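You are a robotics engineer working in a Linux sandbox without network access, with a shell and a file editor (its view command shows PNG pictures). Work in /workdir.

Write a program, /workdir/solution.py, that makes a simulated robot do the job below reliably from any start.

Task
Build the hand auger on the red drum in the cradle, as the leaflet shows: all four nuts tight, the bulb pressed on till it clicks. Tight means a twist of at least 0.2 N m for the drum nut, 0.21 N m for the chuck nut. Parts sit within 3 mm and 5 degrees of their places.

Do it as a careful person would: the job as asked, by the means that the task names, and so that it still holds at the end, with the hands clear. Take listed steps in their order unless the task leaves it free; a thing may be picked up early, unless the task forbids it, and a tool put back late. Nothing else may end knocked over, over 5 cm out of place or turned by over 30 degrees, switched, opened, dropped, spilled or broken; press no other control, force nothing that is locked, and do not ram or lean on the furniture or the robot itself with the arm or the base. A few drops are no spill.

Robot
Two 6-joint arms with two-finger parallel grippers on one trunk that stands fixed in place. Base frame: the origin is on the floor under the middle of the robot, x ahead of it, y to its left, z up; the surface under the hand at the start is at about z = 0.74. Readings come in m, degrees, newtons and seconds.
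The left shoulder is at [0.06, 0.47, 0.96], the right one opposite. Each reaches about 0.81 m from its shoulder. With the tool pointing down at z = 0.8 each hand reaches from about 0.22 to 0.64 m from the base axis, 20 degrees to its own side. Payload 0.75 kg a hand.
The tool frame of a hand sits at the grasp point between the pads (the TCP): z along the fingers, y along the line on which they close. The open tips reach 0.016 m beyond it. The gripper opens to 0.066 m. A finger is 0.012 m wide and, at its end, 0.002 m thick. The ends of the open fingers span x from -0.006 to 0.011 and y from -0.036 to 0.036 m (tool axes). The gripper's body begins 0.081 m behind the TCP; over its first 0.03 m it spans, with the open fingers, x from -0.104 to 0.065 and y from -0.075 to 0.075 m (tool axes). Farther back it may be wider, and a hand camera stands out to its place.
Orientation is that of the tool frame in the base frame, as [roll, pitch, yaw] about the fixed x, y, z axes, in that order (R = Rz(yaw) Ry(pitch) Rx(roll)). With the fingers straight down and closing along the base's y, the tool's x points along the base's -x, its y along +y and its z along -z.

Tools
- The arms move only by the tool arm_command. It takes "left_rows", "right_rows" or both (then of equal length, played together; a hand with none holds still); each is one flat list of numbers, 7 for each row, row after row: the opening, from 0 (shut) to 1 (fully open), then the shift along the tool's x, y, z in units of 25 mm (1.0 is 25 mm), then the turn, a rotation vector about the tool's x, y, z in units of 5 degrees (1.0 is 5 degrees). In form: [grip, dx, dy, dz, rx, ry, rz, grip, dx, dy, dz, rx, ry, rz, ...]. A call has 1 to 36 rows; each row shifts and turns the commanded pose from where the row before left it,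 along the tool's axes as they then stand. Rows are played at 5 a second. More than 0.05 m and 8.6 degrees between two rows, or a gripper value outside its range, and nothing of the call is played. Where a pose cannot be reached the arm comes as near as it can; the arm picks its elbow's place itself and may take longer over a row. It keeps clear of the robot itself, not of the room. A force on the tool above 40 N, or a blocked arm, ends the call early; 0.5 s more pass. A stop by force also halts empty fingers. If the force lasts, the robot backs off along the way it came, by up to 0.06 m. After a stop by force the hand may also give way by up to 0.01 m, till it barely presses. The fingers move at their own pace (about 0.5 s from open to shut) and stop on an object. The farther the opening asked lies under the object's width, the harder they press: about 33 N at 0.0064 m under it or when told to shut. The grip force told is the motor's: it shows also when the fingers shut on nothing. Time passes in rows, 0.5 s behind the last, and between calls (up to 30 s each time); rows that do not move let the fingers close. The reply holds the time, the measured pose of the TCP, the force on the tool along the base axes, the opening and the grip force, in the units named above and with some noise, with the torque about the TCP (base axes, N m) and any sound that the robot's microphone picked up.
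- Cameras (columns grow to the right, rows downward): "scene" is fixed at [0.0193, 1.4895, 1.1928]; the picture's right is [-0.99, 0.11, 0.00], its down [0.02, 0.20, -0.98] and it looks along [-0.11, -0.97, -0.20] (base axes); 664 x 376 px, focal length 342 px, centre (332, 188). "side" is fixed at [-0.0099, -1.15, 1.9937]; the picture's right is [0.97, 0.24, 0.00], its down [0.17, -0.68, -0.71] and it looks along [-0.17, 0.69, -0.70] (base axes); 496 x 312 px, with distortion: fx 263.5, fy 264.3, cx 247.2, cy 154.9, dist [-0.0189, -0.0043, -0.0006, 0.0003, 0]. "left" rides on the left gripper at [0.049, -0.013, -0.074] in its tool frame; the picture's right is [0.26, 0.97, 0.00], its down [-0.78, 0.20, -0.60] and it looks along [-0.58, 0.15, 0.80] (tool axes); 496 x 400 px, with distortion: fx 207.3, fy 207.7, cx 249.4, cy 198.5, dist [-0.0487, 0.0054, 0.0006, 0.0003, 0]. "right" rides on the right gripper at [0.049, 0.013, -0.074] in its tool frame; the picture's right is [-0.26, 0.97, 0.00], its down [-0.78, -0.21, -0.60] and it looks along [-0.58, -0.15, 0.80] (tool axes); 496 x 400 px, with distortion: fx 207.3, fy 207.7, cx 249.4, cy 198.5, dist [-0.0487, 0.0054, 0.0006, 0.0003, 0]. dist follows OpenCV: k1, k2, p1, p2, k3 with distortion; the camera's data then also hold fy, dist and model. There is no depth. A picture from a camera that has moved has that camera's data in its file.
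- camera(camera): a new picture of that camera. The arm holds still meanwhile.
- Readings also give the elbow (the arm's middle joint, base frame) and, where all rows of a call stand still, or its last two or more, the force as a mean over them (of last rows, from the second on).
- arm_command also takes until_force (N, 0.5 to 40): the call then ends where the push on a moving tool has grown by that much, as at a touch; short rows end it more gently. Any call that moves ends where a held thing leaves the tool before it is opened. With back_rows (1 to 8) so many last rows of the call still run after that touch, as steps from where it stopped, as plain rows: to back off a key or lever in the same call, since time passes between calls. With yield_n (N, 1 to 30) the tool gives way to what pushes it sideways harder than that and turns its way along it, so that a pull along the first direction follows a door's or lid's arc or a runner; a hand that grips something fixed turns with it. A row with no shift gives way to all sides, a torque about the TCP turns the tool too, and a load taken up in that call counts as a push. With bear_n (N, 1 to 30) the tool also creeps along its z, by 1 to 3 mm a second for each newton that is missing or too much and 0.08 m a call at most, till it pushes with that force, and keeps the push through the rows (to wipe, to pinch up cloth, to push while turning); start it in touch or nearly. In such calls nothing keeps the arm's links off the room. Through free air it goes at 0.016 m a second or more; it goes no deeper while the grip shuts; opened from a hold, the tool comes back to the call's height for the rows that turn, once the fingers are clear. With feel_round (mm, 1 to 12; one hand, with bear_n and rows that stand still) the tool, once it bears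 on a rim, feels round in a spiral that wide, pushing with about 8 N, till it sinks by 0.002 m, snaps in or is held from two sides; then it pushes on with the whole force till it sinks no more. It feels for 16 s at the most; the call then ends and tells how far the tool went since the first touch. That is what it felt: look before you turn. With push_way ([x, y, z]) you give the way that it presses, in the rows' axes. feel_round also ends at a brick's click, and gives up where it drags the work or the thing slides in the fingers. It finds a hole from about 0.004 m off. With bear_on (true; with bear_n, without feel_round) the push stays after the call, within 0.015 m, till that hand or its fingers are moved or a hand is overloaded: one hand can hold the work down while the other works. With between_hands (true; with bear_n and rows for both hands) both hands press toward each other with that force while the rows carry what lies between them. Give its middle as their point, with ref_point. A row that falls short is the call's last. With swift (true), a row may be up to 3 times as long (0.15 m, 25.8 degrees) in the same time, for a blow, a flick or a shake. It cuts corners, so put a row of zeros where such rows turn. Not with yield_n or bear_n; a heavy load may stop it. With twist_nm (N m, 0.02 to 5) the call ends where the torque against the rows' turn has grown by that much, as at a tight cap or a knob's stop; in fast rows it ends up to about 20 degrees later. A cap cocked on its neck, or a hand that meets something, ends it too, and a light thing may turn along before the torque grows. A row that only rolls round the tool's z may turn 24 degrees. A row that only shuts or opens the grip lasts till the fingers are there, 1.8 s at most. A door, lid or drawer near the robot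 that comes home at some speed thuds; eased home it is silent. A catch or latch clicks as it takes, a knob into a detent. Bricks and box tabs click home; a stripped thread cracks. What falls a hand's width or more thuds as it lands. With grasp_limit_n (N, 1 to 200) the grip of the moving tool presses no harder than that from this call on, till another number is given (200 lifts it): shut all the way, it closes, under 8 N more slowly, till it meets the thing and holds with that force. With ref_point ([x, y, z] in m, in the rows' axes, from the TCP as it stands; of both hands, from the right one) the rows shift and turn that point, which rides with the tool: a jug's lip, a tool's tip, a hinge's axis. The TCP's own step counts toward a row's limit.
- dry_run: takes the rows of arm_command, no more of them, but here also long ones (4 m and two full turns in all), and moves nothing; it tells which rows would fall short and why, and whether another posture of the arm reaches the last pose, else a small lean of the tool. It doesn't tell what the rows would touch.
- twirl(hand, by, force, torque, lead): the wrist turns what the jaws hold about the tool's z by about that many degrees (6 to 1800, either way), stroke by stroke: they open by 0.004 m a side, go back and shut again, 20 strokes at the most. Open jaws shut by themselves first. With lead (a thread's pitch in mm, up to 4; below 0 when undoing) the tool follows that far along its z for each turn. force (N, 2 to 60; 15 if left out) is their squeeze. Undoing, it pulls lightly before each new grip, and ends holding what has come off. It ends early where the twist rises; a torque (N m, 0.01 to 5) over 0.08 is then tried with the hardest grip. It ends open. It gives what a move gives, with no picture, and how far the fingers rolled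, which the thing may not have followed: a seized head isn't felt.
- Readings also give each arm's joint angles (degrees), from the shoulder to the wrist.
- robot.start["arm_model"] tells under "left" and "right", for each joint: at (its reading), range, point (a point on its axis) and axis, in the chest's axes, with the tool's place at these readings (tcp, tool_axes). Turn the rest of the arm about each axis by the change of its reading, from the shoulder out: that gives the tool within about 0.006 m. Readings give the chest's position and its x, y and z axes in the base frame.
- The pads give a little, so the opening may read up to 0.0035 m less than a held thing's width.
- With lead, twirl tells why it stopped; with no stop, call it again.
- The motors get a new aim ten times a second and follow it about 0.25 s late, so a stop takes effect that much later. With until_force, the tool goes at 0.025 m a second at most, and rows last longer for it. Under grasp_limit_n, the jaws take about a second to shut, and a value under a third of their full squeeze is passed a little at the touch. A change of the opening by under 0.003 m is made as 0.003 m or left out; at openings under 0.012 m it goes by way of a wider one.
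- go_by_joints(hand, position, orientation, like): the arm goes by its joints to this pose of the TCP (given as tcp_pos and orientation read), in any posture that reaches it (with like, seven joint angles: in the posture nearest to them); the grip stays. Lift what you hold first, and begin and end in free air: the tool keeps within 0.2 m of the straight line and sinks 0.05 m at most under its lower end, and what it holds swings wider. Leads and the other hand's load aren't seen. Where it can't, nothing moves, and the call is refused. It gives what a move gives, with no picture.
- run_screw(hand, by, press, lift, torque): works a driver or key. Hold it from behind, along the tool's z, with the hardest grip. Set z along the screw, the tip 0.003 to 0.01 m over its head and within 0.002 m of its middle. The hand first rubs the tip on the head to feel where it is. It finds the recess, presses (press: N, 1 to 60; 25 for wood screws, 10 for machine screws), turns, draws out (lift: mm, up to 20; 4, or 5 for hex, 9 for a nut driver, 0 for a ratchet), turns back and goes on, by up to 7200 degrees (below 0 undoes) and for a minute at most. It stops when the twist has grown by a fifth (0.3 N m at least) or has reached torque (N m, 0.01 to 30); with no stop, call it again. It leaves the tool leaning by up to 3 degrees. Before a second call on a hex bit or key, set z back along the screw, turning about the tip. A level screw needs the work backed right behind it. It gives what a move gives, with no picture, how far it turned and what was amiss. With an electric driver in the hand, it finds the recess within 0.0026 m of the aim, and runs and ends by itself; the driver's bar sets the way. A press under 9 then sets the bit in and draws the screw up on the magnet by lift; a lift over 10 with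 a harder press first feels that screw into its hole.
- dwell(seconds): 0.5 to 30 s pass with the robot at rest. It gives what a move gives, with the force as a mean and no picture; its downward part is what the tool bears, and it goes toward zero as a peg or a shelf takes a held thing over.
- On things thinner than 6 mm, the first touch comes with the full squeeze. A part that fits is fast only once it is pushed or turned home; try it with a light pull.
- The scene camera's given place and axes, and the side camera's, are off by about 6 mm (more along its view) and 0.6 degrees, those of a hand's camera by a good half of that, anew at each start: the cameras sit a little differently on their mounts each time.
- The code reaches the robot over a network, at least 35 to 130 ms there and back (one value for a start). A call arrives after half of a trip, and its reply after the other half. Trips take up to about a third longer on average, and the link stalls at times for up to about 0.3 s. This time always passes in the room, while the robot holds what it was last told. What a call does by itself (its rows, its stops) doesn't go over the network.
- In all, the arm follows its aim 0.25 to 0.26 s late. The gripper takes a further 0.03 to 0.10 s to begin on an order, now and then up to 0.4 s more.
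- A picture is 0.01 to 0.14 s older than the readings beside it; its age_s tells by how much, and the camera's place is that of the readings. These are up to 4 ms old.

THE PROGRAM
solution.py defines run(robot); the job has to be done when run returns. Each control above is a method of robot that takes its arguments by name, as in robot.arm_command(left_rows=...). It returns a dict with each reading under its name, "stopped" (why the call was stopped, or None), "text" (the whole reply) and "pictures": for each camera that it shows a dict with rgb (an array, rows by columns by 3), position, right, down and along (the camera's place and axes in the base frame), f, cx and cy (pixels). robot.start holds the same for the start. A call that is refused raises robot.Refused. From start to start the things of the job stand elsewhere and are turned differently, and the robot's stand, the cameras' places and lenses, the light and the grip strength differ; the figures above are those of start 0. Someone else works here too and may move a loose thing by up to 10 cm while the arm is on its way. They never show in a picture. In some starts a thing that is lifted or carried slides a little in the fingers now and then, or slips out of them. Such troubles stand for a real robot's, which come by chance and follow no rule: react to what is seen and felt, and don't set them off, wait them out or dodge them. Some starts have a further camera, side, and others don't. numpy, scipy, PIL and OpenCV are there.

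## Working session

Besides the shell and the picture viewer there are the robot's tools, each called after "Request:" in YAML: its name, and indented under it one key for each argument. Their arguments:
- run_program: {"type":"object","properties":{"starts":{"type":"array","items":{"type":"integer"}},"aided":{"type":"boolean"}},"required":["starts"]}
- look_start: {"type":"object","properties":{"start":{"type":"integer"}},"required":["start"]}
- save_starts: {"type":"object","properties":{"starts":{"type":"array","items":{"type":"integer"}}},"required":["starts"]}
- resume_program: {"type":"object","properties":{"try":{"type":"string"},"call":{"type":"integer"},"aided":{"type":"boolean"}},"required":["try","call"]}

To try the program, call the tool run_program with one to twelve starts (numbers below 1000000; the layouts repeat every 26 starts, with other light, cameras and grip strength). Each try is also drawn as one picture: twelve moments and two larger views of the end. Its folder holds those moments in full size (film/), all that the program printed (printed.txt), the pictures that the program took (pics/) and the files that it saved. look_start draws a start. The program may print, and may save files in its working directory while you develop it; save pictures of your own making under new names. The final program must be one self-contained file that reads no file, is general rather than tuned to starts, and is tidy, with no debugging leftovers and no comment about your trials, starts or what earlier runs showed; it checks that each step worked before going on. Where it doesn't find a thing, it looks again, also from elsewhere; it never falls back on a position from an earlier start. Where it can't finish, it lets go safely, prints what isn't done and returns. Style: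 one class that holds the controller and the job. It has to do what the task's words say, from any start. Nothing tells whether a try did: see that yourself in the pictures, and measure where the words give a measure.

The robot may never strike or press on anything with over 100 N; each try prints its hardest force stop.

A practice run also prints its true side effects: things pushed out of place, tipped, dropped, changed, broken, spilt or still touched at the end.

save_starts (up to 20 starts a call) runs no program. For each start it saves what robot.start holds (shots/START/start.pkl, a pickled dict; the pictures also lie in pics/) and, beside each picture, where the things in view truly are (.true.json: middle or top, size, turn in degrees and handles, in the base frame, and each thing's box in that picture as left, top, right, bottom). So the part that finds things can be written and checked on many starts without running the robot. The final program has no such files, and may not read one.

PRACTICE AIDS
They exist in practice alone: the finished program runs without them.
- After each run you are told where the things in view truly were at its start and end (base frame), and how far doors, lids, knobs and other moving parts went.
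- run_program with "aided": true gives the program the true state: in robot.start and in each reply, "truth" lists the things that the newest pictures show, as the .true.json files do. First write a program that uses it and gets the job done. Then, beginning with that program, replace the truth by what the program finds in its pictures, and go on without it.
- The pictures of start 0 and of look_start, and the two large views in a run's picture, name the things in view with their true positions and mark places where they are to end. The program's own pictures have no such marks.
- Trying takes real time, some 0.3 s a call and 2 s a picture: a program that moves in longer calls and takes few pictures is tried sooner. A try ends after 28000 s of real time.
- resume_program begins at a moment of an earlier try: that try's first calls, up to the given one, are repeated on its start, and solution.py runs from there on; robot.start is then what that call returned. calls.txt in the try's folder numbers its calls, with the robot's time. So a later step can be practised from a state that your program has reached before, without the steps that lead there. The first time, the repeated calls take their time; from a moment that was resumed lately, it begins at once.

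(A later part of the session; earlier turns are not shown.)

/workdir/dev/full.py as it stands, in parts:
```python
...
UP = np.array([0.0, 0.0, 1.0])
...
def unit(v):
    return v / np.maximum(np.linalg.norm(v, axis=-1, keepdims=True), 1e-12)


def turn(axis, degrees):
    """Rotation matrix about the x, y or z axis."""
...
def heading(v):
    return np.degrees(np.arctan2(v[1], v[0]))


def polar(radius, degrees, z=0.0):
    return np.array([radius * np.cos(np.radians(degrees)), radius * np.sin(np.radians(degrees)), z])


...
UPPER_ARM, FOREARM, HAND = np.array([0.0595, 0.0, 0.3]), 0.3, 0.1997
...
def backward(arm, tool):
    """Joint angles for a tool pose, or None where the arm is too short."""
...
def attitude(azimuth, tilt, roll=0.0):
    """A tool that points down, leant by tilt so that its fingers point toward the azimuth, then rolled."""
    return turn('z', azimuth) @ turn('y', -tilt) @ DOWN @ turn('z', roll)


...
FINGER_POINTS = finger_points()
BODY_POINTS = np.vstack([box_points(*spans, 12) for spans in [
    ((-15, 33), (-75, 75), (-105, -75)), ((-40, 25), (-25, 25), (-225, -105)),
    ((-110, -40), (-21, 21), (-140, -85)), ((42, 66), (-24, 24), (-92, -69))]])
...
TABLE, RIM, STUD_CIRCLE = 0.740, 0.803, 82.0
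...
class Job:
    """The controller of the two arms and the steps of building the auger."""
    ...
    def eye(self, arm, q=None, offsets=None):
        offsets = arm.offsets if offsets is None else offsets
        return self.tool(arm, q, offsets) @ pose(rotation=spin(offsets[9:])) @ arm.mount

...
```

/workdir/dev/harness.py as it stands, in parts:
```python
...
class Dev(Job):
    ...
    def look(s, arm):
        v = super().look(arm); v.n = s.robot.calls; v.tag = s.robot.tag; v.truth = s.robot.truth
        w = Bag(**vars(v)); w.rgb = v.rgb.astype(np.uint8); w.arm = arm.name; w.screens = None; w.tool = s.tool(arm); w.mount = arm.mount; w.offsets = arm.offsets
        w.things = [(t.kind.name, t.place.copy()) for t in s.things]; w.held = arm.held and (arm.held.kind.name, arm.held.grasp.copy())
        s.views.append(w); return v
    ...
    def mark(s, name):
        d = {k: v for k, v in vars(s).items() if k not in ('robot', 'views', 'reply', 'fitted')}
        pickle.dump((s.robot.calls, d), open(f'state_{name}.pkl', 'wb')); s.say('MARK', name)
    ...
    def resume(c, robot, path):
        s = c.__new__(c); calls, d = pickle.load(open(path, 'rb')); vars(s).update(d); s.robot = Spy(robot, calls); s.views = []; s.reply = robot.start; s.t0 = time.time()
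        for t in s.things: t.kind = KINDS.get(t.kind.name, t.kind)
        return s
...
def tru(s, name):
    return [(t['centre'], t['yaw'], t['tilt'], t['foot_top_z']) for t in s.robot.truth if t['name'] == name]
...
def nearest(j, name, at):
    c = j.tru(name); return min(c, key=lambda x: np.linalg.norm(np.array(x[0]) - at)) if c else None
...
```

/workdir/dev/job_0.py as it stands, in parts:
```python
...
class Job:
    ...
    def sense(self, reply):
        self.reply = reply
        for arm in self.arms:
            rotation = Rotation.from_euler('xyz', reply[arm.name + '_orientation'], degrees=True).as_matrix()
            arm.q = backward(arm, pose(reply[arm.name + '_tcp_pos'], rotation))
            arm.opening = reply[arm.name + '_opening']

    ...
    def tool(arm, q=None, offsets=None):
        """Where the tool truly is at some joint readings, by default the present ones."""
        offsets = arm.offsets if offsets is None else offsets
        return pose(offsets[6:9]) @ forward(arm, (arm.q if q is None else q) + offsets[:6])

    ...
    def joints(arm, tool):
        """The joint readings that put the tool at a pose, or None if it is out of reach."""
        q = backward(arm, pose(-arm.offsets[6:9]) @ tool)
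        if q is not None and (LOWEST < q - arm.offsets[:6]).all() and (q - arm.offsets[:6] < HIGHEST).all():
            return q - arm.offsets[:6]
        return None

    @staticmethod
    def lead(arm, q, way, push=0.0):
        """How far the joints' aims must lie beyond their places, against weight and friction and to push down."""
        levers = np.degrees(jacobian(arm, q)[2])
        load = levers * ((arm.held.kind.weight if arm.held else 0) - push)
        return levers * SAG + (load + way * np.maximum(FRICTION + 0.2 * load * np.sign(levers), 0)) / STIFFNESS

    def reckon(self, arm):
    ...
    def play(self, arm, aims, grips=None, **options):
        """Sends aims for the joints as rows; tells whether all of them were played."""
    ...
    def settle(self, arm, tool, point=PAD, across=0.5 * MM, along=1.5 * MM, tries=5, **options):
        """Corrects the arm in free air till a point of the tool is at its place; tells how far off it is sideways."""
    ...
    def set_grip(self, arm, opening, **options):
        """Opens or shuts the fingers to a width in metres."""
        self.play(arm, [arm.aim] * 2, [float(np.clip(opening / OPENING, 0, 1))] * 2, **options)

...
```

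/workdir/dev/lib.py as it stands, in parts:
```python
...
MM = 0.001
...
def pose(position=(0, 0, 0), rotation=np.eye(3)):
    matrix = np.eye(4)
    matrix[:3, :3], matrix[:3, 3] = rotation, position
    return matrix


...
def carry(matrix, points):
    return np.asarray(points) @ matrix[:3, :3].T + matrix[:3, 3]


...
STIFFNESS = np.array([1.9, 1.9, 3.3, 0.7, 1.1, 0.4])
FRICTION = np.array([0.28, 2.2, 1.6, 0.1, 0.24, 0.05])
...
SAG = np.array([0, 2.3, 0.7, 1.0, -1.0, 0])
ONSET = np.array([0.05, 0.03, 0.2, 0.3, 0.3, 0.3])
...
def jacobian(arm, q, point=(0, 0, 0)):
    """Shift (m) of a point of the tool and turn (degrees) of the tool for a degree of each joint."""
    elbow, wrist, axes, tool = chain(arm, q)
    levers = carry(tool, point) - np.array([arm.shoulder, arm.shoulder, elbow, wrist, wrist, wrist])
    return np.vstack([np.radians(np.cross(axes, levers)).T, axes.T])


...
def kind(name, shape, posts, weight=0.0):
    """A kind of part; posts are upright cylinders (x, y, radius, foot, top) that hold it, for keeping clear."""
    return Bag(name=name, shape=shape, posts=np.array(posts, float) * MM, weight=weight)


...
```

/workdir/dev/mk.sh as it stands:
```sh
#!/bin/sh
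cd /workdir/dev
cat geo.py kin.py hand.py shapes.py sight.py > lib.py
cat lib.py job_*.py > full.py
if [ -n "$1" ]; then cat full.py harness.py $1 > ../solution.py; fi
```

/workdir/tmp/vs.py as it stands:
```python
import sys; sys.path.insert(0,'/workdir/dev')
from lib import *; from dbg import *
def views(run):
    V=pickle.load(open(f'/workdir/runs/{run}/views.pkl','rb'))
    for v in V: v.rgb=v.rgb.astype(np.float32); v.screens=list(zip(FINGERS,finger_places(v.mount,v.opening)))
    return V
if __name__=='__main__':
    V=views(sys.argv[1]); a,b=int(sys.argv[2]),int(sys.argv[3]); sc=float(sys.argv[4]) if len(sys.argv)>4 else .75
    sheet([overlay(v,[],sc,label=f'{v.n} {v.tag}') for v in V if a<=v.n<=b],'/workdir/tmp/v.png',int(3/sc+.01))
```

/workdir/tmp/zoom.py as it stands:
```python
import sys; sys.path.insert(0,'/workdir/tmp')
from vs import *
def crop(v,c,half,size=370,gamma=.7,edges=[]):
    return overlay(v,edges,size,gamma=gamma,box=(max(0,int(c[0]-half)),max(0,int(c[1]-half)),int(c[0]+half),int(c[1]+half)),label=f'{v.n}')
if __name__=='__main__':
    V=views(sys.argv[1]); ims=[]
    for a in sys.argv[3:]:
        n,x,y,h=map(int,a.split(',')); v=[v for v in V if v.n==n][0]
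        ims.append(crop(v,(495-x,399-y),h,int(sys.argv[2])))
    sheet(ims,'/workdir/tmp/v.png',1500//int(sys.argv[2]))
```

```bash
cd /workdir; python3 tmp/zoom.py 037_start0 480 191,245,235,95 194,245,235,95 197,245,235,95 200,245,235,95 203,245,235,95 197,300,200,190
```

```text
(no output)
```

View /workdir/tmp/v.png

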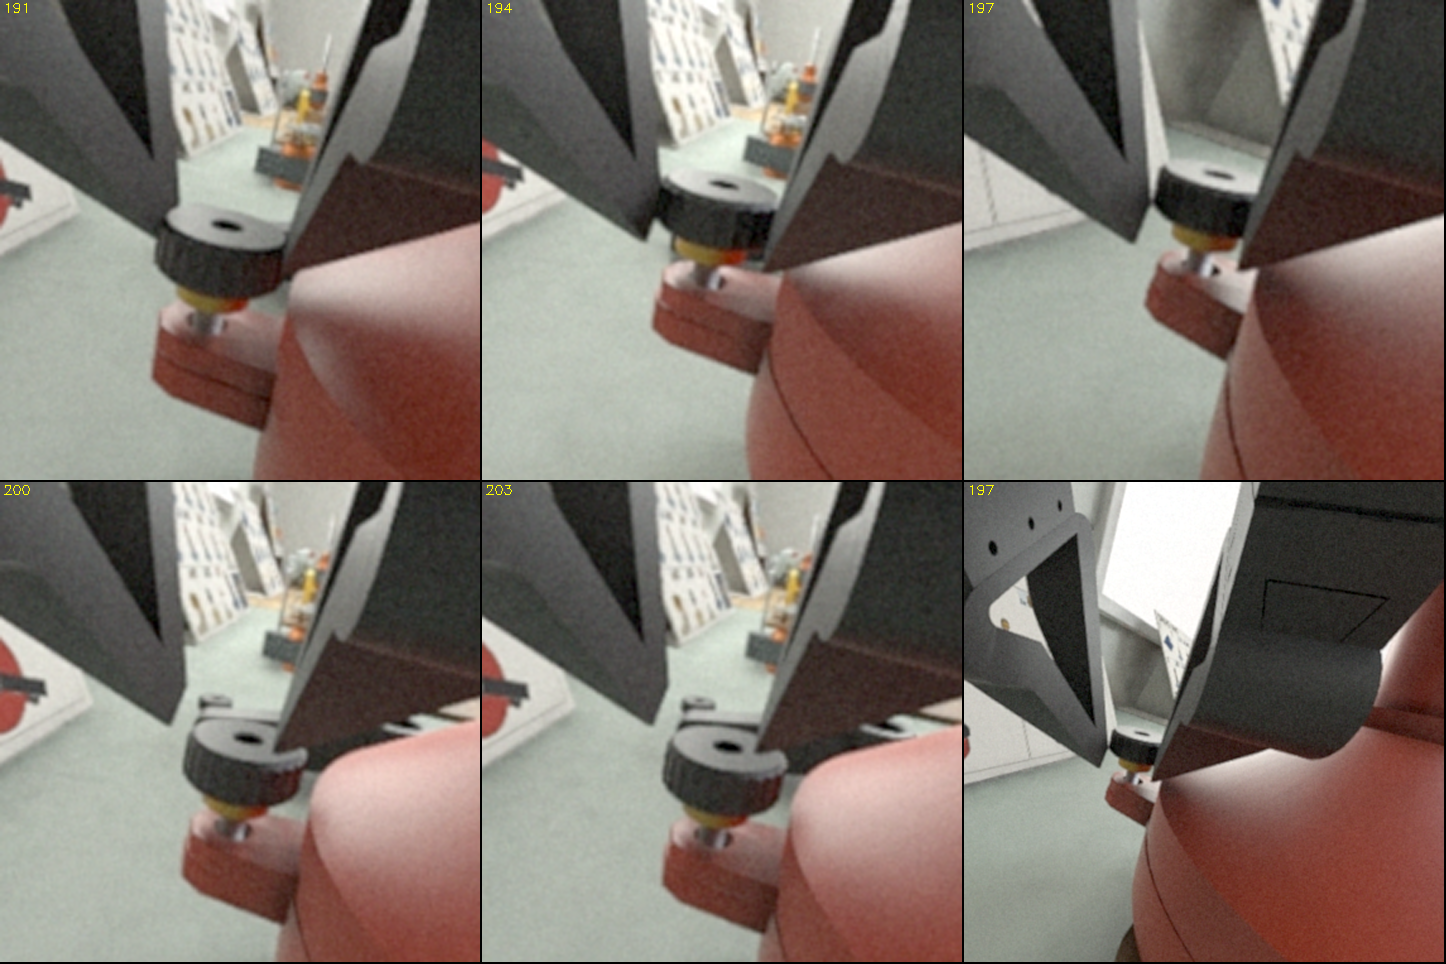

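```bash
cd /workdir; cat > tmp/r3.py <<'EOF'
import sys; sys.path.insert(0,'/workdir/dev')
from full import *
from scipy.optimize import minimize
np.set_printoptions(precision=1,suppress=True,linewidth=170)
j=Job.__new__(Job); arms=[Bag(name=n,side=s,shoulder=np.array([.06,.47*s,.96]),offsets=np.zeros(12),held=None) for n,s in (('L',1),('R',-1))]
def gap(P,stud):
    r=np.hypot(P[:,0],P[:,1]); z=P[:,2]
    cone=np.maximum(np.maximum(r-67,(z-15.3-.72*(67-r))*.81),z-54)
    neck=np.minimum(np.minimum(np.maximum(r-12.1,z-126),np.maximum(r-18.5,z-55)),np.maximum(r-3,z-177))
    Q=P@turn('z',stud)
    lug=np.maximum(np.hypot(np.maximum(Q[:,0]-82,0),Q[:,1])-9.7-np.clip((82-Q[:,0])/8,0,2),z-4.3); lug[Q[:,0]<0]=99
    return np.minimum(np.minimum(cone,neck),lug)
F=FINGER_POINTS*1000; B=BODY_POINTS*1000
def margins(R,tcp,rise,stud=0,extra=2.2):
    A=polar(82,stud); y=R[:,1]; n=unit(y*[1,1,0]); out=[]; half=[]
    for s in (1,-1):
        line=A+s*12.45*n+np.outer(np.linspace(10.7,18.5,5)+rise,UP); L=(line-tcp)@R
        ins=np.minimum(16-L[:,2],np.minimum((L[:,0]+3.1+.36*(16-L[:,2]))*.94,(6.65+.2*(16-L[:,2])-L[:,0])*.98)); ins=np.minimum(ins,L[:,2]+5)
        out.append(ins.max()); half.append((s*L[:,1]).max())
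    w=sum(half)/2; off=(half[0]-half[1])/2
    f=F+[0,w+extra+abs(off),0]; P=np.vstack([f,f*[1,-1,1],B]); g=gap(P@R.T+tcp,stud); far=np.clip((10-P[:,2])/60,0,1)*1.5
    return min(out),(g-far).min(),off,w
def score(x,span,arm,D,stud,rises,verbose=False):
    az,tilt,roll=x[:3]*10; m=[]
    for rise in rises:
        tcp=polar(82,stud,15+rise)+x[3:6]-attitude(az,tilt)@[0,0,10]
        for ro in np.linspace(roll,roll+span,4):
            R=attitude(az,tilt,ro); o,c,off,w=margins(R,tcp,rise,stud); m+=[o,c,4-abs(off)*2]
            if verbose: print('      roll %.0f heading %.0f bank %.0f overlap %.1f clear %.1f off %.1f w %.1f'%(ro,heading(R[:,1])-90,np.degrees(np.arcsin(R[2,1])),o,c,off,2*w))
    wrist=D+tcp/1000-HAND*R[:,2]-arm.shoulder; m.append((.6025-np.linalg.norm(wrist))*1000+2)
    return -min(m)
if __name__=='__main__':
  rng=np.random.default_rng(0)
  for D in [(.526,.1),(.526,.05),(.476,0),(.526,.15),(.476,.05),(.576,0)]:
    D=np.r_[D,RIM]; arm=arms[0]
    for span in (20,35,50):
        best=None
        for k in range(6):
            x0=np.r_[rng.uniform(-8.5,-5),rng.uniform(2.5,5),rng.uniform(-8,-1),0,0,0]
            r=minimize(score,x0,(span,arm,D,0,(0,)),method='Nelder-Mead',options=dict(maxfev=700,initial_simplex=np.vstack([x0,x0+np.eye(6)*1.5])))
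            if best is None or r.fun<best.fun: best=r
        print(D[:2]*1000,'span',span,'margin %.1f'%-best.fun,best.x[:3]*10,best.x[3:],flush=True); score(best.x,span,arm,D,0,(0,),True)
EOF
timeout 560 python3 tmp/r3.py
```

```text
[526. 100.] span 20 margin 1.7 [-87.1  32.5 -70.6] [1.9 0.6 0.6]
      roll -71 heading -20 bank -30 overlap 2.0 clear 1.7 off -0.5 w 25.4
      roll -64 heading -27 bank -29 overlap 2.4 clear 2.3 off -0.8 w 25.6
      roll -57 heading -34 bank -27 overlap 2.8 clear 2.4 off -1.0 w 25.7
      roll -51 heading -41 bank -25 overlap 3.4 clear 1.7 off -1.1 w 25.9
[526. 100.] span 35 margin 1.1 [-86.1  31.4 -82.3] [2.1 1.1 1.2]
      roll -82 heading -5 bank -31 overlap 1.1 clear 1.1 off -0.3 w 25.4
      roll -71 heading -18 bank -29 overlap 1.5 clear 2.6 off -0.7 w 25.5
      roll -59 heading -31 bank -27 overlap 2.2 clear 3.4 off -1.1 w 25.8
      roll -47 heading -43 bank -23 overlap 3.1 clear 1.1 off -1.5 w 26.0
[526. 100.] span 50 margin 0.4 [-86.3  30.6 -93.8] [2.  1.8 1.7]
      roll -94 heading 8 bank -31 overlap 0.4 clear 0.4 off -0.3 w 25.4
      roll -77 heading -11 bank -30 overlap 0.6 clear 3.1 off -0.9 w 25.5
      roll -60 heading -30 bank -26 overlap 1.4 clear 4.7 off -1.4 w 25.8
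      roll -44 heading -47 bank -21 overlap 2.7 clear 0.4 off -1.8 w 26.1
[526.  50.] span 20 margin 1.3 [-73.8  32.4 -78.5] [-0.3  1.9  0.2]
      roll -78 heading 3 bank -32 overlap 1.3 clear 1.3 off -1.4 w 25.3
      roll -72 heading -5 bank -31 overlap 1.6 clear 2.4 off -1.3 w 25.4
      roll -65 heading -13 bank -29 overlap 1.9 clear 3.2 off -1.3 w 25.5
      roll -58 heading -20 bank -27 overlap 2.4 clear 1.3 off -1.2 w 25.7
[526.  50.] span 35 margin 0.3 [-79.3  37.3 -67.2] [2.7 1.  1.9]
      roll -67 heading -17 bank -34 overlap 0.3 clear 0.3 off -0.1 w 25.0
      roll -56 heading -30 bank -30 overlap 1.3 clear 0.3 off -0.7 w 25.5
      roll -44 heading -42 bank -25 overlap 2.4 clear 2.2 off -1.3 w 25.9
      roll -32 heading -53 bank -19 overlap 3.6 clear 0.4 off -1.8 w 26.1
[526.  50.] span 50 margin -0.6 [-79.6  36.5 -78.5] [0.9 0.3 2.6]
      roll -78 heading -4 bank -36 overlap -0.5 clear -0.6 off 1.5 w 24.8
      roll -62 heading -23 bank -32 overlap 0.5 clear 0.9 off 1.1 w 25.3
      roll -45 heading -41 bank -25 overlap 2.0 clear -0.6 off 0.6 w 25.9
      roll -28 heading -56 bank -16 overlap 3.7 clear -0.6 off 0.0 w 26.1
[476.   0.] span 20 margin 1.8 [-75.   28.9 -76.1] [1.5 1.4 1.2]
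      roll -76 heading -1 bank -28 overlap 1.8 clear 1.8 off -0.5 w 25.6
      roll -69 heading -8 bank -27 overlap 2.1 clear 2.9 off -0.7 w 25.7
      roll -63 heading -15 bank -25 overlap 2.4 clear 3.9 off -0.9 w 25.8
      roll -56 heading -22 bank -24 overlap 2.8 clear 1.8 off -1.1 w 25.9
[476.   0.] span 35 margin 0.9 [-82.6  35.  -82.7] [ 0.8  1.7 -0. ]
      roll -83 heading -1 bank -35 overlap 0.9 clear 0.9 off -1.2 w 24.9
      roll -71 heading -15 bank -33 overlap 1.4 clear 2.4 off -1.4 w 25.2
      roll -59 heading -28 bank -30 overlap 2.2 clear 2.2 off -1.5 w 25.5
      roll -48 heading -41 bank -25 overlap 3.2 clear 0.9 off -1.5 w 25.9
[476.   0.] span 50 margin -0.1 [-82.   31.7 -91.4] [1.4 0.9 2.6]
      roll -91 heading 10 bank -32 overlap -0.1 clear -0.1 off 1.0 w 25.3
      roll -75 heading -10 bank -30 overlap 0.2 clear 1.5 off 0.6 w 25.4
      roll -58 heading -28 bank -26 overlap 1.2 clear 1.4 off 0.1 w 25.8
      roll -41 heading -45 bank -20 overlap 2.5 clear -0.1 off -0.5 w 26.1
[526. 150.] span 20 margin 2.0 [-92.8  26.3 -76.6] [ 3.3 -0.5  1.1]
      roll -77 heading -18 bank -26 overlap 3.0 clear 2.0 off 0.2 w 25.8
      roll -70 heading -25 bank -25 overlap 3.2 clear 2.5 off -0.2 w 25.9
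      roll -63 heading -32 bank -23 overlap 3.5 clear 3.4 off -0.6 w 26.0
      roll -57 heading -39 bank -22 overlap 3.8 clear 2.8 off -1.0 w 26.0
[526. 150.] span 35 margin 1.7 [-93.9  27.7 -87.7] [ 2.9 -0.2  1.8]
      roll -88 heading -7 bank -28 overlap 1.7 clear 1.7 off 0.9 w 25.7
      roll -76 heading -20 bank -27 overlap 2.0 clear 2.1 off 0.3 w 25.7
      roll -64 heading -32 bank -25 overlap 2.4 clear 3.0 off -0.4 w 25.9
      roll -53 heading -45 bank -22 overlap 3.1 clear 1.7 off -1.0 w 26.0
[526. 150.] span 50 margin 1.4 [-93.2  26.  -99.3] [3.  0.3 2.4]
      roll -99 heading 7 bank -26 overlap 1.4 clear 1.4 off 1.3 w 25.8
      roll -83 heading -11 bank -26 overlap 1.4 clear 2.6 off 0.4 w 25.8
      roll -66 heading -30 bank -24 overlap 1.9 clear 3.8 off -0.5 w 25.9
      roll -49 heading -47 bank -19 overlap 2.8 clear 1.4 off -1.3 w 26.1
[476.  50.] span 20 margin 2.3 [-88.   24.5 -85.5] [ 4. -0.  2.]
      roll -85 heading -3 bank -24 overlap 2.3 clear 2.3 off 0.8 w 25.9
      roll -79 heading -10 bank -24 overlap 2.4 clear 2.7 off 0.4 w 25.9
      roll -72 heading -17 bank -23 overlap 2.6 clear 3.0 off -0.1 w 26.0
      roll -65 heading -25 bank -22 overlap 2.8 clear 4.0 off -0.6 w 26.0
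[476.  50.] span 35 margin 1.7 [-89.1  28.2 -79.4] [ 3.4 -0.8  1.9]
      roll -79 heading -11 bank -28 overlap 2.1 clear 1.7 off 1.2 w 25.7
      roll -68 heading -24 bank -26 overlap 2.5 clear 1.9 off 0.4 w 25.8
      roll -56 heading -36 bank -23 overlap 3.0 clear 2.5 off -0.4 w 26.0
      roll -44 heading -48 bank -19 overlap 3.6 clear 1.7 off -1.2 w 26.1
[476.  50.] span 50 margin 1.3 [ -94.1   25.7 -110.9] [0.3 2.5 1.6]
      roll -111 heading 19 bank -24 overlap 1.7 clear 1.3 off -1.2 w 25.9
      roll -94 heading 1 bank -26 overlap 1.3 clear 4.2 off -1.4 w 25.8
      roll -78 heading -18 bank -25 overlap 1.4 clear 5.2 off -1.4 w 25.9
      roll -61 heading -36 bank -22 overlap 2.0 clear 1.3 off -1.3 w 26.0
[576.   0.] span 20 margin -1.7 [-64.9  58.4 -61.2] [ 0.8  3.7 -0.6]
      roll -61 heading -21 bank -48 overlap -1.7 clear -1.6 off -2.6 w 22.4
      roll -55 heading -29 bank -44 overlap -0.7 clear -0.9 off -2.7 w 23.4
      roll -48 heading -35 bank -39 overlap 0.3 clear -0.5 off -2.8 w 24.2
      roll -41 heading -40 bank -34 overlap 1.2 clear -1.6 off -2.9 w 25.0
[576.   0.] span 35 margin -3.7 [-70.3  68.8 -69.9] [2.1 1.9 4. ]
      roll -70 heading -26 bank -61 overlap -3.7 clear -3.7 off 2.6 w 18.9
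      roll -58 heading -40 bank -52 overlap -3.7 clear -3.7 off 1.7 w 21.4
      roll -47 heading -49 bank -43 overlap -2.5 clear -3.7 off 0.9 w 23.6
      roll -35 heading -56 bank -32 overlap -0.5 clear -3.7 off -0.1 w 25.2
[576.   0.] span 50 margin -5.1 [-60.9  53.5 -78.3] [3.2 5.2 2.2]
      roll -78 heading 10 bank -52 overlap -5.1 clear -5.1 off -0.8 w 21.5
      roll -62 heading -13 bank -45 overlap -3.1 clear -1.3 off -2.3 w 23.1
      roll -45 heading -30 bank -35 overlap -0.8 clear -1.0 off -3.6 w 24.9
      roll -28 heading -43 bank -22 overlap 1.3 clear -5.1 off -4.6 w 26.0
```

```bash
cd /workdir; python3 - <<'EOF'
import re
s=open('dev/job_0.py').read()
s=s.replace('''    def lead(arm, q, way, push=0.0):
        """How far the joints' aims must lie beyond their places, against weight and friction and to push down."""
        levers = np.degrees(jacobian(arm, q)[2])
        load = levers * ((arm.held.kind.weight if arm.held else 0) - push)
        return levers * SAG + (load + way * np.maximum(FRICTION + 0.2 * load * np.sign(levers), 0)) / STIFFNESS
''','''    def lead(arm, q, way, push=0.0):
        """How far the joints' aims must lie beyond their places, against weight and friction and to push with a force."""
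        levers = np.degrees(jacobian(arm, q)[:3])
        load = levers.T @ (UP * (arm.held.kind.weight if arm.held else 0) + push)
        return levers[2] * SAG + (load + way * np.maximum(FRICTION + 0.2 * load * np.sign(levers[2]), 0)) / STIFFNESS
''')
open('dev/job_0.py','w').write(s)
EOF
cat >> dev/harness.py <<'EOF'
def flank(P, phi, psi, side, d=22):
    n = unit(np.array([0, side, .441])); u = unit(np.array([0, -.441 * side, 1])); c = np.array([1.8 - .065 * d, side * (1.9 + .441 * d), 16 - d]) * MM
    nw = -polar(1, phi); uw = -UP * np.cos(np.radians(psi)) + polar(np.sin(np.radians(psi)), phi - 90)
    R = np.c_[nw, uw, np.cross(nw, uw)] @ np.c_[n, u, np.cross(n, u)].T
    return pose(P - R @ c, R), c
def script(j, arm, steps, **kw):
    aims, last = [], arm.q
    for q, push in steps:
        if abs(q - last).max() > 1e-6: arm.way = np.tanh((q - last) / ONSET)
        aims.append(q + j.lead(arm, q, arm.way, push)); last = q
    return j.play(arm, aims, **kw)
EOF
cat > dev/e9.py <<'EOF'
def begin(robot):
    return Dev.resume(robot,'/workdir/runs/036_start0/state_on.pkl')
def main(j):
    L,R=j.arms; j.sense(j.robot.start); L.held=None; S=j.S
    j.set_grip(L,.032); j.line(L,pose(UP*.025)@j.tool(L),.01); j.set_grip(L,0)
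    phi,psi=40,42; n=polar(1,phi); tau=polar(1,phi-90)
    def F(s,gap,z): return flank(S+n*(.01245+gap)+tau*s+UP*z,phi,psi,-1)[0]
    c=flank(S,phi,psi,-1)[1]
    def Q(*a): return j.joints(L,F(*a))
    def say(look=False):
        p=carry(j.tool(L),c)-S
        if look: j.look(L)
        j.say('s %.1f gap %.1f z %.1f'%(p@tau*1000,p@n*1000-12.45,p[2]*1000),j.reply['left_force'],j.reply['left_ft_torque'],*((nearest(j,'drum nut',S),[d[:3] for d in j.tru('auger drum')]) if look else ()))
    z=-.001; a,b=-.010,.015
    j.say(Q(a,0,z),Q(b,0,z)); j.line(L,F(a,.012,.03),.015); j.line(L,F(a,.008,z),.01); j.settle(L,F(a,.005,z),c,across=.001,tries=2); say(True); j.mark('flank')
    for N in (2,3,4,6):
        f=-n*N
        script(j,L,[(Q(a,0,z),f*.5),(Q(a,0,z),f)]); say()
        script(j,L,[(Q(s,0,z),f) for s in np.linspace(a,b,4)[1:]]); say(True)
        script(j,L,[(Q(b,.003,z),0),(Q(b,.006,z),0)]+[(Q(s,.006,z),0) for s in np.linspace(b,a,3)[1:]]); say(True)
EOF
dev/mk.sh e9.py
```

```text
(no output)
```

Request:
resume_program:
  try: "036_start0"
  call: 189
  aided: true

```text
start 0: the program ran to its end; ended at 301 s after 8 calls; force stops 0; side effects: ha drum is still touched; ha nut0 is still touched; picture: runs/038_start0/film.png
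truly, at the start (base frame, m): cable coil middle [0.625, 0.358, 0.838], turned -96.0 degrees; drum cover middle [0.421, 0.311, 0.804], turned -60.0 degrees; thrust ring middle [0.614, 0.204, 0.744], turned 58.0 degrees; pistol grip middle [0.591, -0.093, 0.763], turned 2.0 degrees; cable collet middle [0.393, 0.027, 0.747], turned 149.0 degrees; drum nut middle [0.321, -0.046, 0.747], turned -125.0 degrees; drum nut middle [0.661, -0.163, 0.747], turned 102.0 degrees; drum nut middle [0.53, -0.211, 0.747], turned -40.0 degrees; chuck nut middle [0.319, -0.193, 0.758], turned 10.0 degrees; auger bulb middle [0.412, -0.236, 0.763], turned 11.0 degrees; auger parts board middle [0.4, -0.115, 0.749], turned -90.0 degrees; auger drum middle [0.538, 0.1, 0.787], turned -90.0 degrees; thick washer middle [0.407, -0.319, 0.758], turned -90.0 degrees; thick washer middle [0.407, -0.373, 0.758], turned -90.0 degrees; sleeve board middle [0.435, -0.4, 0.751], turned -90.0 degrees; thumb nut middle [0.407, -0.427, 0.756], turned -90.0 degrees
truly, at the end (base frame, m): drum cover middle [0.536, 0.099, 0.866], turned -91.0 degrees; thrust ring middle [0.614, 0.204, 0.744], turned 58.0 degrees; pistol grip middle [0.591, -0.093, 0.763], turned 2.0 degrees; drum nut middle [0.608, 0.099, 0.82], turned -77.0 degrees; drum nut middle [0.53, -0.211, 0.747], turned -40.0 degrees; chuck nut middle [0.319, -0.193, 0.758], turned 10.0 degrees; auger bulb middle [0.412, -0.236, 0.763], turned 11.0 degrees; auger drum middle [0.537, 0.1, 0.787], turned -91.0 degrees; leaflet middle [0.83, 0.092, 0.873], turned -89.0 degrees; thumb nut middle [0.407, -0.481, 0.756], turned -90.0 degrees; thumb nut middle [0.407, -0.427, 0.756], turned -90.0 degrees; auger parts board middle [0.4, -0.115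, 0.749], turned -90.0 degrees; thick washer middle [0.407, -0.373, 0.758], turned -90.0 degrees; long sleeve middle [0.467, -0.481, 0.766], turned -90.0 degrees; long sleeve middle [0.467, -0.427, 0.766], turned -90.0 degrees; sleeve board middle [0.435, -0.4, 0.751], turned -90.0 degrees
CRASH
```

```bash
cd /workdir; cat runs/038_start0/out.txt; python3 tmp/vs.py 038_start0 0 999 .6
```

```text
[192 295s 5] [-19.77  64.24  42.14 -52.05  59.54  58.75] None
[196 299s 7] s -9.6 gap 4.8 z -0.1 [-8.3, 3.4, 2.0] [0.07, -0.19, 0.16] ([0.608, 0.1, 0.82], -77.0, 0, [0.813, 0.828]) [([0.538, 0.1, 0.787], -90.0, 0)]
[196 299s 7] MARK flank
[197 300s 9] s -11.4 gap -4.3 z -8.8 [22.5, -6.0, -8.5] [0.1, 0.05, -0.1]
Traceback (most recent call last):
  File "solution.py", line 961, in run
    try: main(j)
         ~~~~^^^
  File "solution.py", line 1111, in main
    script(j,L,[(Q(s,0,z),f) for s in np.linspace(a,b,4)[1:]]); say(True)
    ~~~~~~^^^^^^^^^^^^^^^^^^^^^^^^^^^^^^^^^^^^^^^^^^^^^^^^^^^^
  File "solution.py", line 1090, in script
    if abs(q - last).max() > 1e-6: arm.way = np.tanh((q - last) / ONSET)
           ~~^~~~~~
TypeError: unsupported operand type(s) for -: 'NoneType' and 'float'
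[197 300s 9] end
```

View /workdir/tmp/v.png

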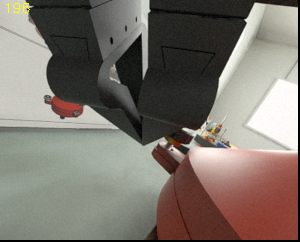

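```bash
cd /workdir; cat tmp/lg.py; cat > tmp/jq.py <<'EOF'
import sys; sys.path.insert(0,'/workdir/dev')
from full import *
import pickle
np.set_printoptions(precision=2,suppress=True,linewidth=190)
def load(run,name='left'):
    side=1 if name=='left' else -1; arm=Bag(name=name,shoulder=np.array([.06,.47*side,.96]))
    out=[]
    for e in pickle.load(open(f'/workdir/runs/{run}/log.pkl','rb')):
        r=e['r']; R=Rotation.from_euler('xyz',r[name+'_orientation'],degrees=True).as_matrix(); q=backward(arm,pose(r[name+'_tcp_pos'],R))
        F,M=np.array(r[name+'_force']),np.array(r[name+'_ft_torque']); s=jacobian(arm,q,(0,0,-HAND))
        tq=-np.r_[np.degrees(s[:3,:3]).T@F,s[3:,3:].T@M]
        out.append(Bag(n=e['n'],name=e['name'],q=q,tq=tq,rows=len(e['kw'].get(name+'_rows',[]))//7,t=r['clock'],e=e,arm=arm))
    return out
if __name__=='__main__':
    for o in load(sys.argv[1],sys.argv[4] if len(sys.argv)>4 else 'left'):
        if int(sys.argv[2])<=o.n<=int(sys.argv[3]): print(o.n,o.name[:3],o.rows,'q',o.q,'tq',o.tq)
EOF
python3 tmp/jq.py 038_start0 0 999; python3 tmp/jq.py 037_start0 190 210
```

```text
import sys; sys.path.insert(0,'/workdir/dev')
from lib import *; from dbg import *
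np.set_printoptions(precision=2,suppress=True,linewidth=200)
L=pickle.load(open(f'/workdir/runs/{sys.argv[1]}/log.pkl','rb')); a,b=int(sys.argv[2]),int(sys.argv[3]); h=sys.argv[4] if len(sys.argv)>4 else 'left'
arm=Bag(shoulder=np.array([.06,.47*(1 if h=='left' else -1),.96])); q0=None
for l in L:
    r=l['r']
    if h+'_tcp_pos' not in r: continue
    T=pose(r[h+'_tcp_pos'],Rotation.from_euler('xyz',r[h+'_orientation'],degrees=True).as_matrix()); q=backward(arm,T)
    if a<=l['n']<=b and q0 is not None:
        rows=np.array(l['kw'].get(h+'_rows',[0]*7)).reshape(-1,7); C=T0
        for w in rows: C=C@pose(w[1:4]*.025,spin(w[4:]*5))
        qc=backward(arm,C)
        print(l['n'],len(rows),'cmd',None if qc is None else qc-q0,'got',q-q0,'q',q.round(0),'dp',(T-T0)[:3,3]*1000,'F',r[h+'_force'],r[h+'_opening'],r.get('sound',''))
    q0,T0=q,TTraceback (most recent call last):
  File "/workdir/tmp/jq.py", line 15, in <module>
    for o in load(sys.argv[1],sys.argv[4] if len(sys.argv)>4 else 'left'):
             ~~~~^^^^^^^^^^^^^^^^^^^^^^^^^^^^^^^^^^^^^^^^^^^^^^^^^^^^^^^^
  File "/workdir/tmp/jq.py", line 9, in load
    r=e['r']; R=Rotation.from_euler('xyz',r[name+'_orientation'],degrees=True).as_matrix(); q=backward(arm,pose(r[name+'_tcp_pos'],R))
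                                          ~^^^^^^^^^^^^^^^^^^^^^
KeyError: 'left_orientation'
Traceback (most recent call last):
  File "/workdir/tmp/jq.py", line 15, in <module>
    for o in load(sys.argv[1],sys.argv[4] if len(sys.argv)>4 else 'left'):
             ~~~~^^^^^^^^^^^^^^^^^^^^^^^^^^^^^^^^^^^^^^^^^^^^^^^^^^^^^^^^
  File "/workdir/tmp/jq.py", line 9, in load
    r=e['r']; R=Rotation.from_euler('xyz',r[name+'_orientation'],degrees=True).as_matrix(); q=backward(arm,pose(r[name+'_tcp_pos'],R))
                                          ~^^^^^^^^^^^^^^^^^^^^^
KeyError: 'left_orientation'
```

```bash
cd /workdir; sed -i "s/        r=e\['r'\]; R=/        if e['name']=='camera': continue\n        r=e['r']; R=/" tmp/jq.py; python3 tmp/jq.py 038_start0 0 999; python3 tmp/jq.py 037_start0 190 210; python3 tmp/jq.py 036_start0 170 210
```

```text
190 arm 2 q [-23.02  54.01  57.23 -50.43  47.71  75.97] tq [ 0.06  2.96  1.79  0.01 -0.18  0.04]
191 arm 5 q [-22.98  52.44  56.09 -48.61  50.01  72.76] tq [ 0.28 -3.6  -2.24  0.07  0.22  0.04]
192 arm 2 q [-23.    52.35  55.75 -48.12  50.15  72.37] tq [-0.07 -3.12 -2.06  0.06  0.25  0.04]
193 arm 5 q [-18.82  63.85  36.11 -49.53  64.5   54.54] tq [ 0.3   1.83 -0.66 -0.14  0.24 -0.08]
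194 arm 5 q [-18.98  65.51  39.38 -51.31  60.88  57.83] tq [-0.33  1.73  1.09 -0.09 -0.24 -0.05]
195 arm 2 q [-19.32  65.54  39.38 -51.58  61.15  57.71] tq [-0.27  1.11 -0.11 -0.08  0.24 -0.05]
197 arm 2 q [-20.04  64.51  43.02 -52.32  59.17  59.28] tq [-1.21 -4.6  -0.33 -0.1  -0.11 -0.04]
190 arm 4 q [-20.83  66.53  32.03 -48.15  69.95  80.51] tq [0.69 3.18 0.23 0.06 0.2  0.05]
192 arm 11 q [-22.16  52.24  61.85 -52.    44.5   69.21] tq [ 0.97 -0.46 -2.   -0.45  0.51 -0.55]
193 arm 10 q [-20.52  66.4   33.33 -47.81  69.46  80.7 ] tq [-1.55  4.36  0.69  0.08  0.15  0.04]
195 arm 11 q [-21.16  55.89  54.11 -49.01  52.82  75.7 ] tq [-0.08  0.16 -2.18 -0.38 -0.26 -0.58]
196 arm 12 q [-21.45  54.33  57.69 -50.32  49.98  73.54] tq [-0.72  2.14  1.33 -0.71 -0.63 -0.42]
198 arm 11 q [-21.55  52.01  63.76 -53.04  42.17  57.41] tq [-5.04 -3.6  -0.54 -0.42 -0.56 -0.42]
199 arm 11 q [-20.42  64.93  33.27 -47.17  69.61  80.71] tq [-0.34  2.21 -0.39  0.11  0.17  0.06]
201 arm 11 q [-22.71  51.58  62.34 -54.06  41.93  55.86] tq [-0.55 -2.99  1.15 -0.15 -0.24 -0.13]
202 arm 11 q [-20.56  64.65  33.46 -46.98  69.37  80.55] tq [ 0.2   1.38 -0.84  0.11  0.18  0.06]
204 arm 11 q [-22.87  51.35  62.67 -54.17  41.48  55.73] tq [-0.78 -3.17  1.15 -0.13 -0.26 -0.13]
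205 arm 11 q [-20.53  65.08  33.03 -47.11  69.51  80.75] tq [ 0.89  1.89 -0.61  0.1   0.17  0.08]
206 arm 11 q [-22.96  51.38  62.57 -53.98  41.51  55.45] tq [-0.06 -3.24  1.13 -0.12 -0.2  -0.1 ]
207 arm 11 q [-20.56  64.95  33.04 -46.97  69.6   80.33] tq [ 0.38  1.56 -0.76  0.1   0.16  0.07]
209 arm 11 q [-22.75  51.57  62.22 -53.81  41.95  55.7 ] tq [-0.26 -2.93  1.38 -0.1  -0.22 -0.1 ]
210 arm 11 q [-20.6   64.92  33.14 -47.    69.59  80.43] tq [ 0.32  1.55 -0.77  0.09  0.2   0.05]
171 arm 36 q [-22.12  43.09  42.11 -43.28  68.85  58.79] tq [-0.26  1.91  1.51 -0.07 -0.17 -0.03]
172 arm 7 q [-23.24  50.72  56.42 -47.92  50.22  72.26] tq [-0.47  1.98  1.66 -0.08 -0.25 -0.04]
174 arm 4 q [-23.13  51.86  58.06 -49.53  48.6   74.74] tq [-0.25  1.56  1.32  0.11 -0.22  0.08]
176 arm 2 q [-22.93  52.04  58.19 -49.77  48.17  75.36] tq [ 0.19  2.58 -0.59 -0.02 -0.08 -0.02]
177 arm 2 q [-22.95  52.17  58.08 -49.67  48.19  75.22] tq [ 0.14  1.84 -0.72  0.04  0.01  0.04]
178 arm 2 q [-22.97  52.25  58.01 -49.67  48.18  75.21] tq [-0.02  2.12 -1.41  0.06  0.26  0.03]
179 arm 2 q [-22.94  52.32  57.9  -49.66  48.3   75.27] tq [ 0.27  1.77 -1.33  0.11  0.19  0.08]
180 arm 2 q [-22.97  52.27  57.97 -49.66  48.2   75.19] tq [ 0.12  1.54 -1.62  0.1   0.25  0.05]
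182 arm 3 q [-22.97  52.99  57.06 -49.42  48.69  74.57] tq [-0.17  1.76 -1.63  0.05  0.22  0.02]
184 arm 3 q [-22.97  53.38  57.15 -49.91  48.49  75.31] tq [-0.38  1.92  1.61 -0.07 -0.23 -0.05]
186 arm 3 q [-22.95  53.81  57.21 -50.14  48.28  75.82] tq [-0.4   3.18  0.67 -0.16 -0.05 -0.14]
188 arm 3 q [-23.01  53.93  57.1  -50.36  48.04  75.81] tq [-0.82  4.15  2.28 -0.05 -0.36  0.  ]
```

```bash
cd /workdir; python3 - <<'EOF'
s=open('dev/harness.py').read()
s=s.replace('''        if abs(q - last).max() > 1e-6: arm.way = np.tanh((q - last) / ONSET)
''','''        if abs(q - last).max() > 1e-6:
            way = np.tanh((q - last) / ONSET)
            if abs(way - arm.way)[1:3].max() > .6: aims.append(last + j.lead(arm, last, way, push))
            arm.way = way
''')
open('dev/harness.py','w').write(s)
s=open('dev/e9.py').read()
s=s.replace('phi,psi=40,42','phi,psi=50,48').replace('a,b=-.010,.015','a,b=-.010,.014')
open('dev/e9.py','w').write(s)
EOF
dev/mk.sh e9.py
```

```text
(no output)
```

Request:
resume_program:
  try: "036_start0"
  call: 189
  aided: true

```text
start 0: the program ran to its end; ended at 316 s after 27 calls; force stops 0; side effects: none; picture: runs/039_start0/film.png
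truly, at the start (base frame, m): cable coil middle [0.625, 0.358, 0.838], turned -96.0 degrees; drum cover middle [0.421, 0.311, 0.804], turned -60.0 degrees; thrust ring middle [0.614, 0.204, 0.744], turned 58.0 degrees; pistol grip middle [0.591, -0.093, 0.763], turned 2.0 degrees; cable collet middle [0.393, 0.027, 0.747], turned 149.0 degrees; drum nut middle [0.321, -0.046, 0.747], turned -125.0 degrees; drum nut middle [0.661, -0.163, 0.747], turned 102.0 degrees; drum nut middle [0.53, -0.211, 0.747], turned -40.0 degrees; chuck nut middle [0.319, -0.193, 0.758], turned 10.0 degrees; auger bulb middle [0.412, -0.236, 0.763], turned 11.0 degrees; auger parts board middle [0.4, -0.115, 0.749], turned -90.0 degrees; auger drum middle [0.538, 0.1, 0.787], turned -90.0 degrees; thick washer middle [0.407, -0.319, 0.758], turned -90.0 degrees; thick washer middle [0.407, -0.373, 0.758], turned -90.0 degrees; sleeve board middle [0.435, -0.4, 0.751], turned -90.0 degrees; thumb nut middle [0.407, -0.427, 0.756], turned -90.0 degrees
truly, at the end (base frame, m): drum cover middle [0.537, 0.099, 0.866], turned -92.0 degrees; thrust ring middle [0.614, 0.204, 0.744], turned 58.0 degrees; pistol grip middle [0.591, -0.093, 0.763], turned 2.0 degrees; drum nut middle [0.608, 0.097, 0.82], turned 35.0 degrees; drum nut middle [0.53, -0.211, 0.747], turned -40.0 degrees; chuck nut middle [0.319, -0.193, 0.758], turned 10.0 degrees; auger bulb middle [0.412, -0.236, 0.763], turned 11.0 degrees; auger drum middle [0.537, 0.099, 0.787], turned -92.0 degrees; leaflet middle [0.83, 0.092, 0.873], turned -89.0 degrees; thumb nut middle [0.407, -0.481, 0.756], turned -90.0 degrees; thumb nut middle [0.407, -0.427, 0.756], turned -90.0 degrees; thick washer middle [0.407, -0.373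, 0.758], turned -90.0 degrees; long sleeve middle [0.467, -0.481, 0.766], turned -90.0 degrees; long sleeve middle [0.467, -0.427, 0.766], turned -90.0 degrees; auger parts board middle [0.4, -0.115, 0.749], turned -90.0 degrees; sleeve board middle [0.435, -0.4, 0.751], turned -90.0 degrees
```

```bash
cd /workdir; cat runs/039_start0/out.txt; python3 tmp/jq.py 039_start0 196 999
```

```text
[192 295s 5] [-20.62  55.69  62.16 -65.67  42.4   70.15] [-21.4   61.15  50.98 -60.42  44.63  62.44]
[196 300s 8] s -9.4 gap 4.6 z -0.3 [3.5, -0.2, 3.0] [-0.09, 0.12, -0.07] ([0.608, 0.1, 0.82], -77.0, 0, [0.813, 0.828]) [([0.538, 0.1, 0.787], -90.0, 0)]
[196 300s 8] MARK flank
[197 301s 9] s -10.3 gap -3.7 z -4.0 [18.9, -4.3, -6.6] [0.03, 0.1, -0.23]
[199 302s 12] s 12.5 gap -5.3 z -1.7 [-19.3, 8.4, 3.7] [-0.05, -0.13, 0.16] ([0.608, 0.097, 0.82], -89.0, 0, [0.813, 0.828]) [([0.537, 0.099, 0.787], -92.0, 0)]
[201 304s 14] s -9.9 gap 6.1 z -4.7 [18.3, -7.0, -6.5] [0.02, 0.1, -0.21] ([0.608, 0.097, 0.82], -89.0, 0, [0.813, 0.828]) [([0.537, 0.099, 0.787], -92.0, 0)]
[202 305s 15] s -10.5 gap -5.1 z -6.0 [18.6, -3.9, -7.5] [-0.11, 0.1, -0.18]
[204 306s 18] s 12.6 gap -5.3 z -2.5 [-20.1, 10.8, 3.8] [-0.05, -0.12, 0.11] ([0.608, 0.097, 0.82], -135.0, 0, [0.813, 0.828]) [([0.537, 0.099, 0.787], -92.0, 0)]
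[206 308s 20] s -11.5 gap 6.7 z -3.2 [18.7, -7.0, -7.3] [0.01, 0.06, -0.2] ([0.608, 0.097, 0.82], -135.0, 0, [0.813, 0.828]) [([0.537, 0.099, 0.787], -92.0, 0)]
[207 309s 21] s -13.4 gap -6.3 z -4.4 [16.0, 0.5, -7.4] [-0.18, 0.15, -0.16]
[209 310s 24] s 9.8 gap -6.0 z -3.6 [-19.3, 13.1, 3.3] [-0.09, -0.12, 0.09] ([0.608, 0.097, 0.82], 135.0, 0, [0.813, 0.828]) [([0.537, 0.099, 0.787], -92.0, 0)]
[211 312s 26] s -8.9 gap 6.2 z -3.8 [18.9, -6.7, -7.2] [0.03, 0.09, -0.2] ([0.608, 0.097, 0.82], 135.0, 0, [0.813, 0.828]) [([0.537, 0.099, 0.787], -92.0, 0)]
[212 313s 27] s -9.7 gap -5.3 z -3.7 [25.3, -0.1, -7.2] [0.02, 0.17, -0.2]
[214 314s 30] s 11.3 gap -6.0 z -4.3 [-18.2, 16.0, 3.6] [-0.12, -0.01, 0.03] ([0.608, 0.097, 0.82], 38.0, 0, [0.812, 0.827]) [([0.537, 0.099, 0.787], -92.0, 0)]
[216 316s 32] s -9.5 gap 6.5 z -2.5 [18.9, -7.1, -6.4] [0.01, 0.07, -0.2] ([0.608, 0.097, 0.82], 35.0, 0, [0.812, 0.827]) [([0.537, 0.099, 0.787], -92.0, 0)]
[216 316s 33] end
197 arm 3 q [-20.96  55.82  62.47 -65.91  42.14  70.33] tq [-1.5  -3.16  0.98 -0.1  -0.23 -0.07]
198 arm 4 q [-21.83  60.75  51.77 -60.28  44.56  62.55] tq [-0.35  1.68 -1.39  0.06  0.2   0.01]
200 arm 5 q [-20.03  56.65  60.83 -64.94  43.22  70.01] tq [ 0.17 -3.12  0.98 -0.08 -0.22 -0.05]
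202 arm 2 q [-21.04  56.14  62.09 -65.46  42.51  70.01] tq [-1.66 -3.65  0.68  0.04 -0.23 -0.  ]
203 arm 4 q [-21.8   61.04  51.3  -60.09  44.91  62.57] tq [-1.46  1.69 -1.53  0.04  0.15 -0.01]
205 arm 5 q [-19.89  56.13  61.77 -65.82  42.98  70.74] tq [ 0.12 -3.54  0.87 -0.08 -0.19 -0.07]
207 arm 2 q [-21.02  55.34  63.55 -66.41  42.27  70.99] tq [-3.37 -3.68  0.19  0.12 -0.26  0.07]
208 arm 4 q [-21.66  60.65  52.41 -60.98  44.99  63.5 ] tq [-2.86  1.36 -1.77  0.07  0.13 -0.02]
210 arm 5 q [-20.02  56.7   60.77 -65.46  43.1   70.29] tq [-0.1  -3.49  0.86 -0.09 -0.2  -0.06]
212 arm 2 q [-21.01  56.05  62.05 -65.98  42.62  70.01] tq [-4.91 -3.39  1.44 -0.06 -0.25  0.01]
213 arm 4 q [-21.74  61.08  51.61 -60.48  45.08  63.04] tq [-4.61  1.53 -1.65  0.11  0.01  0.04]
215 arm 5 q [-20.01  56.46  60.82 -64.86  43.21  69.82] tq [ 0.11 -3.09  1.07 -0.08 -0.2  -0.07]
```

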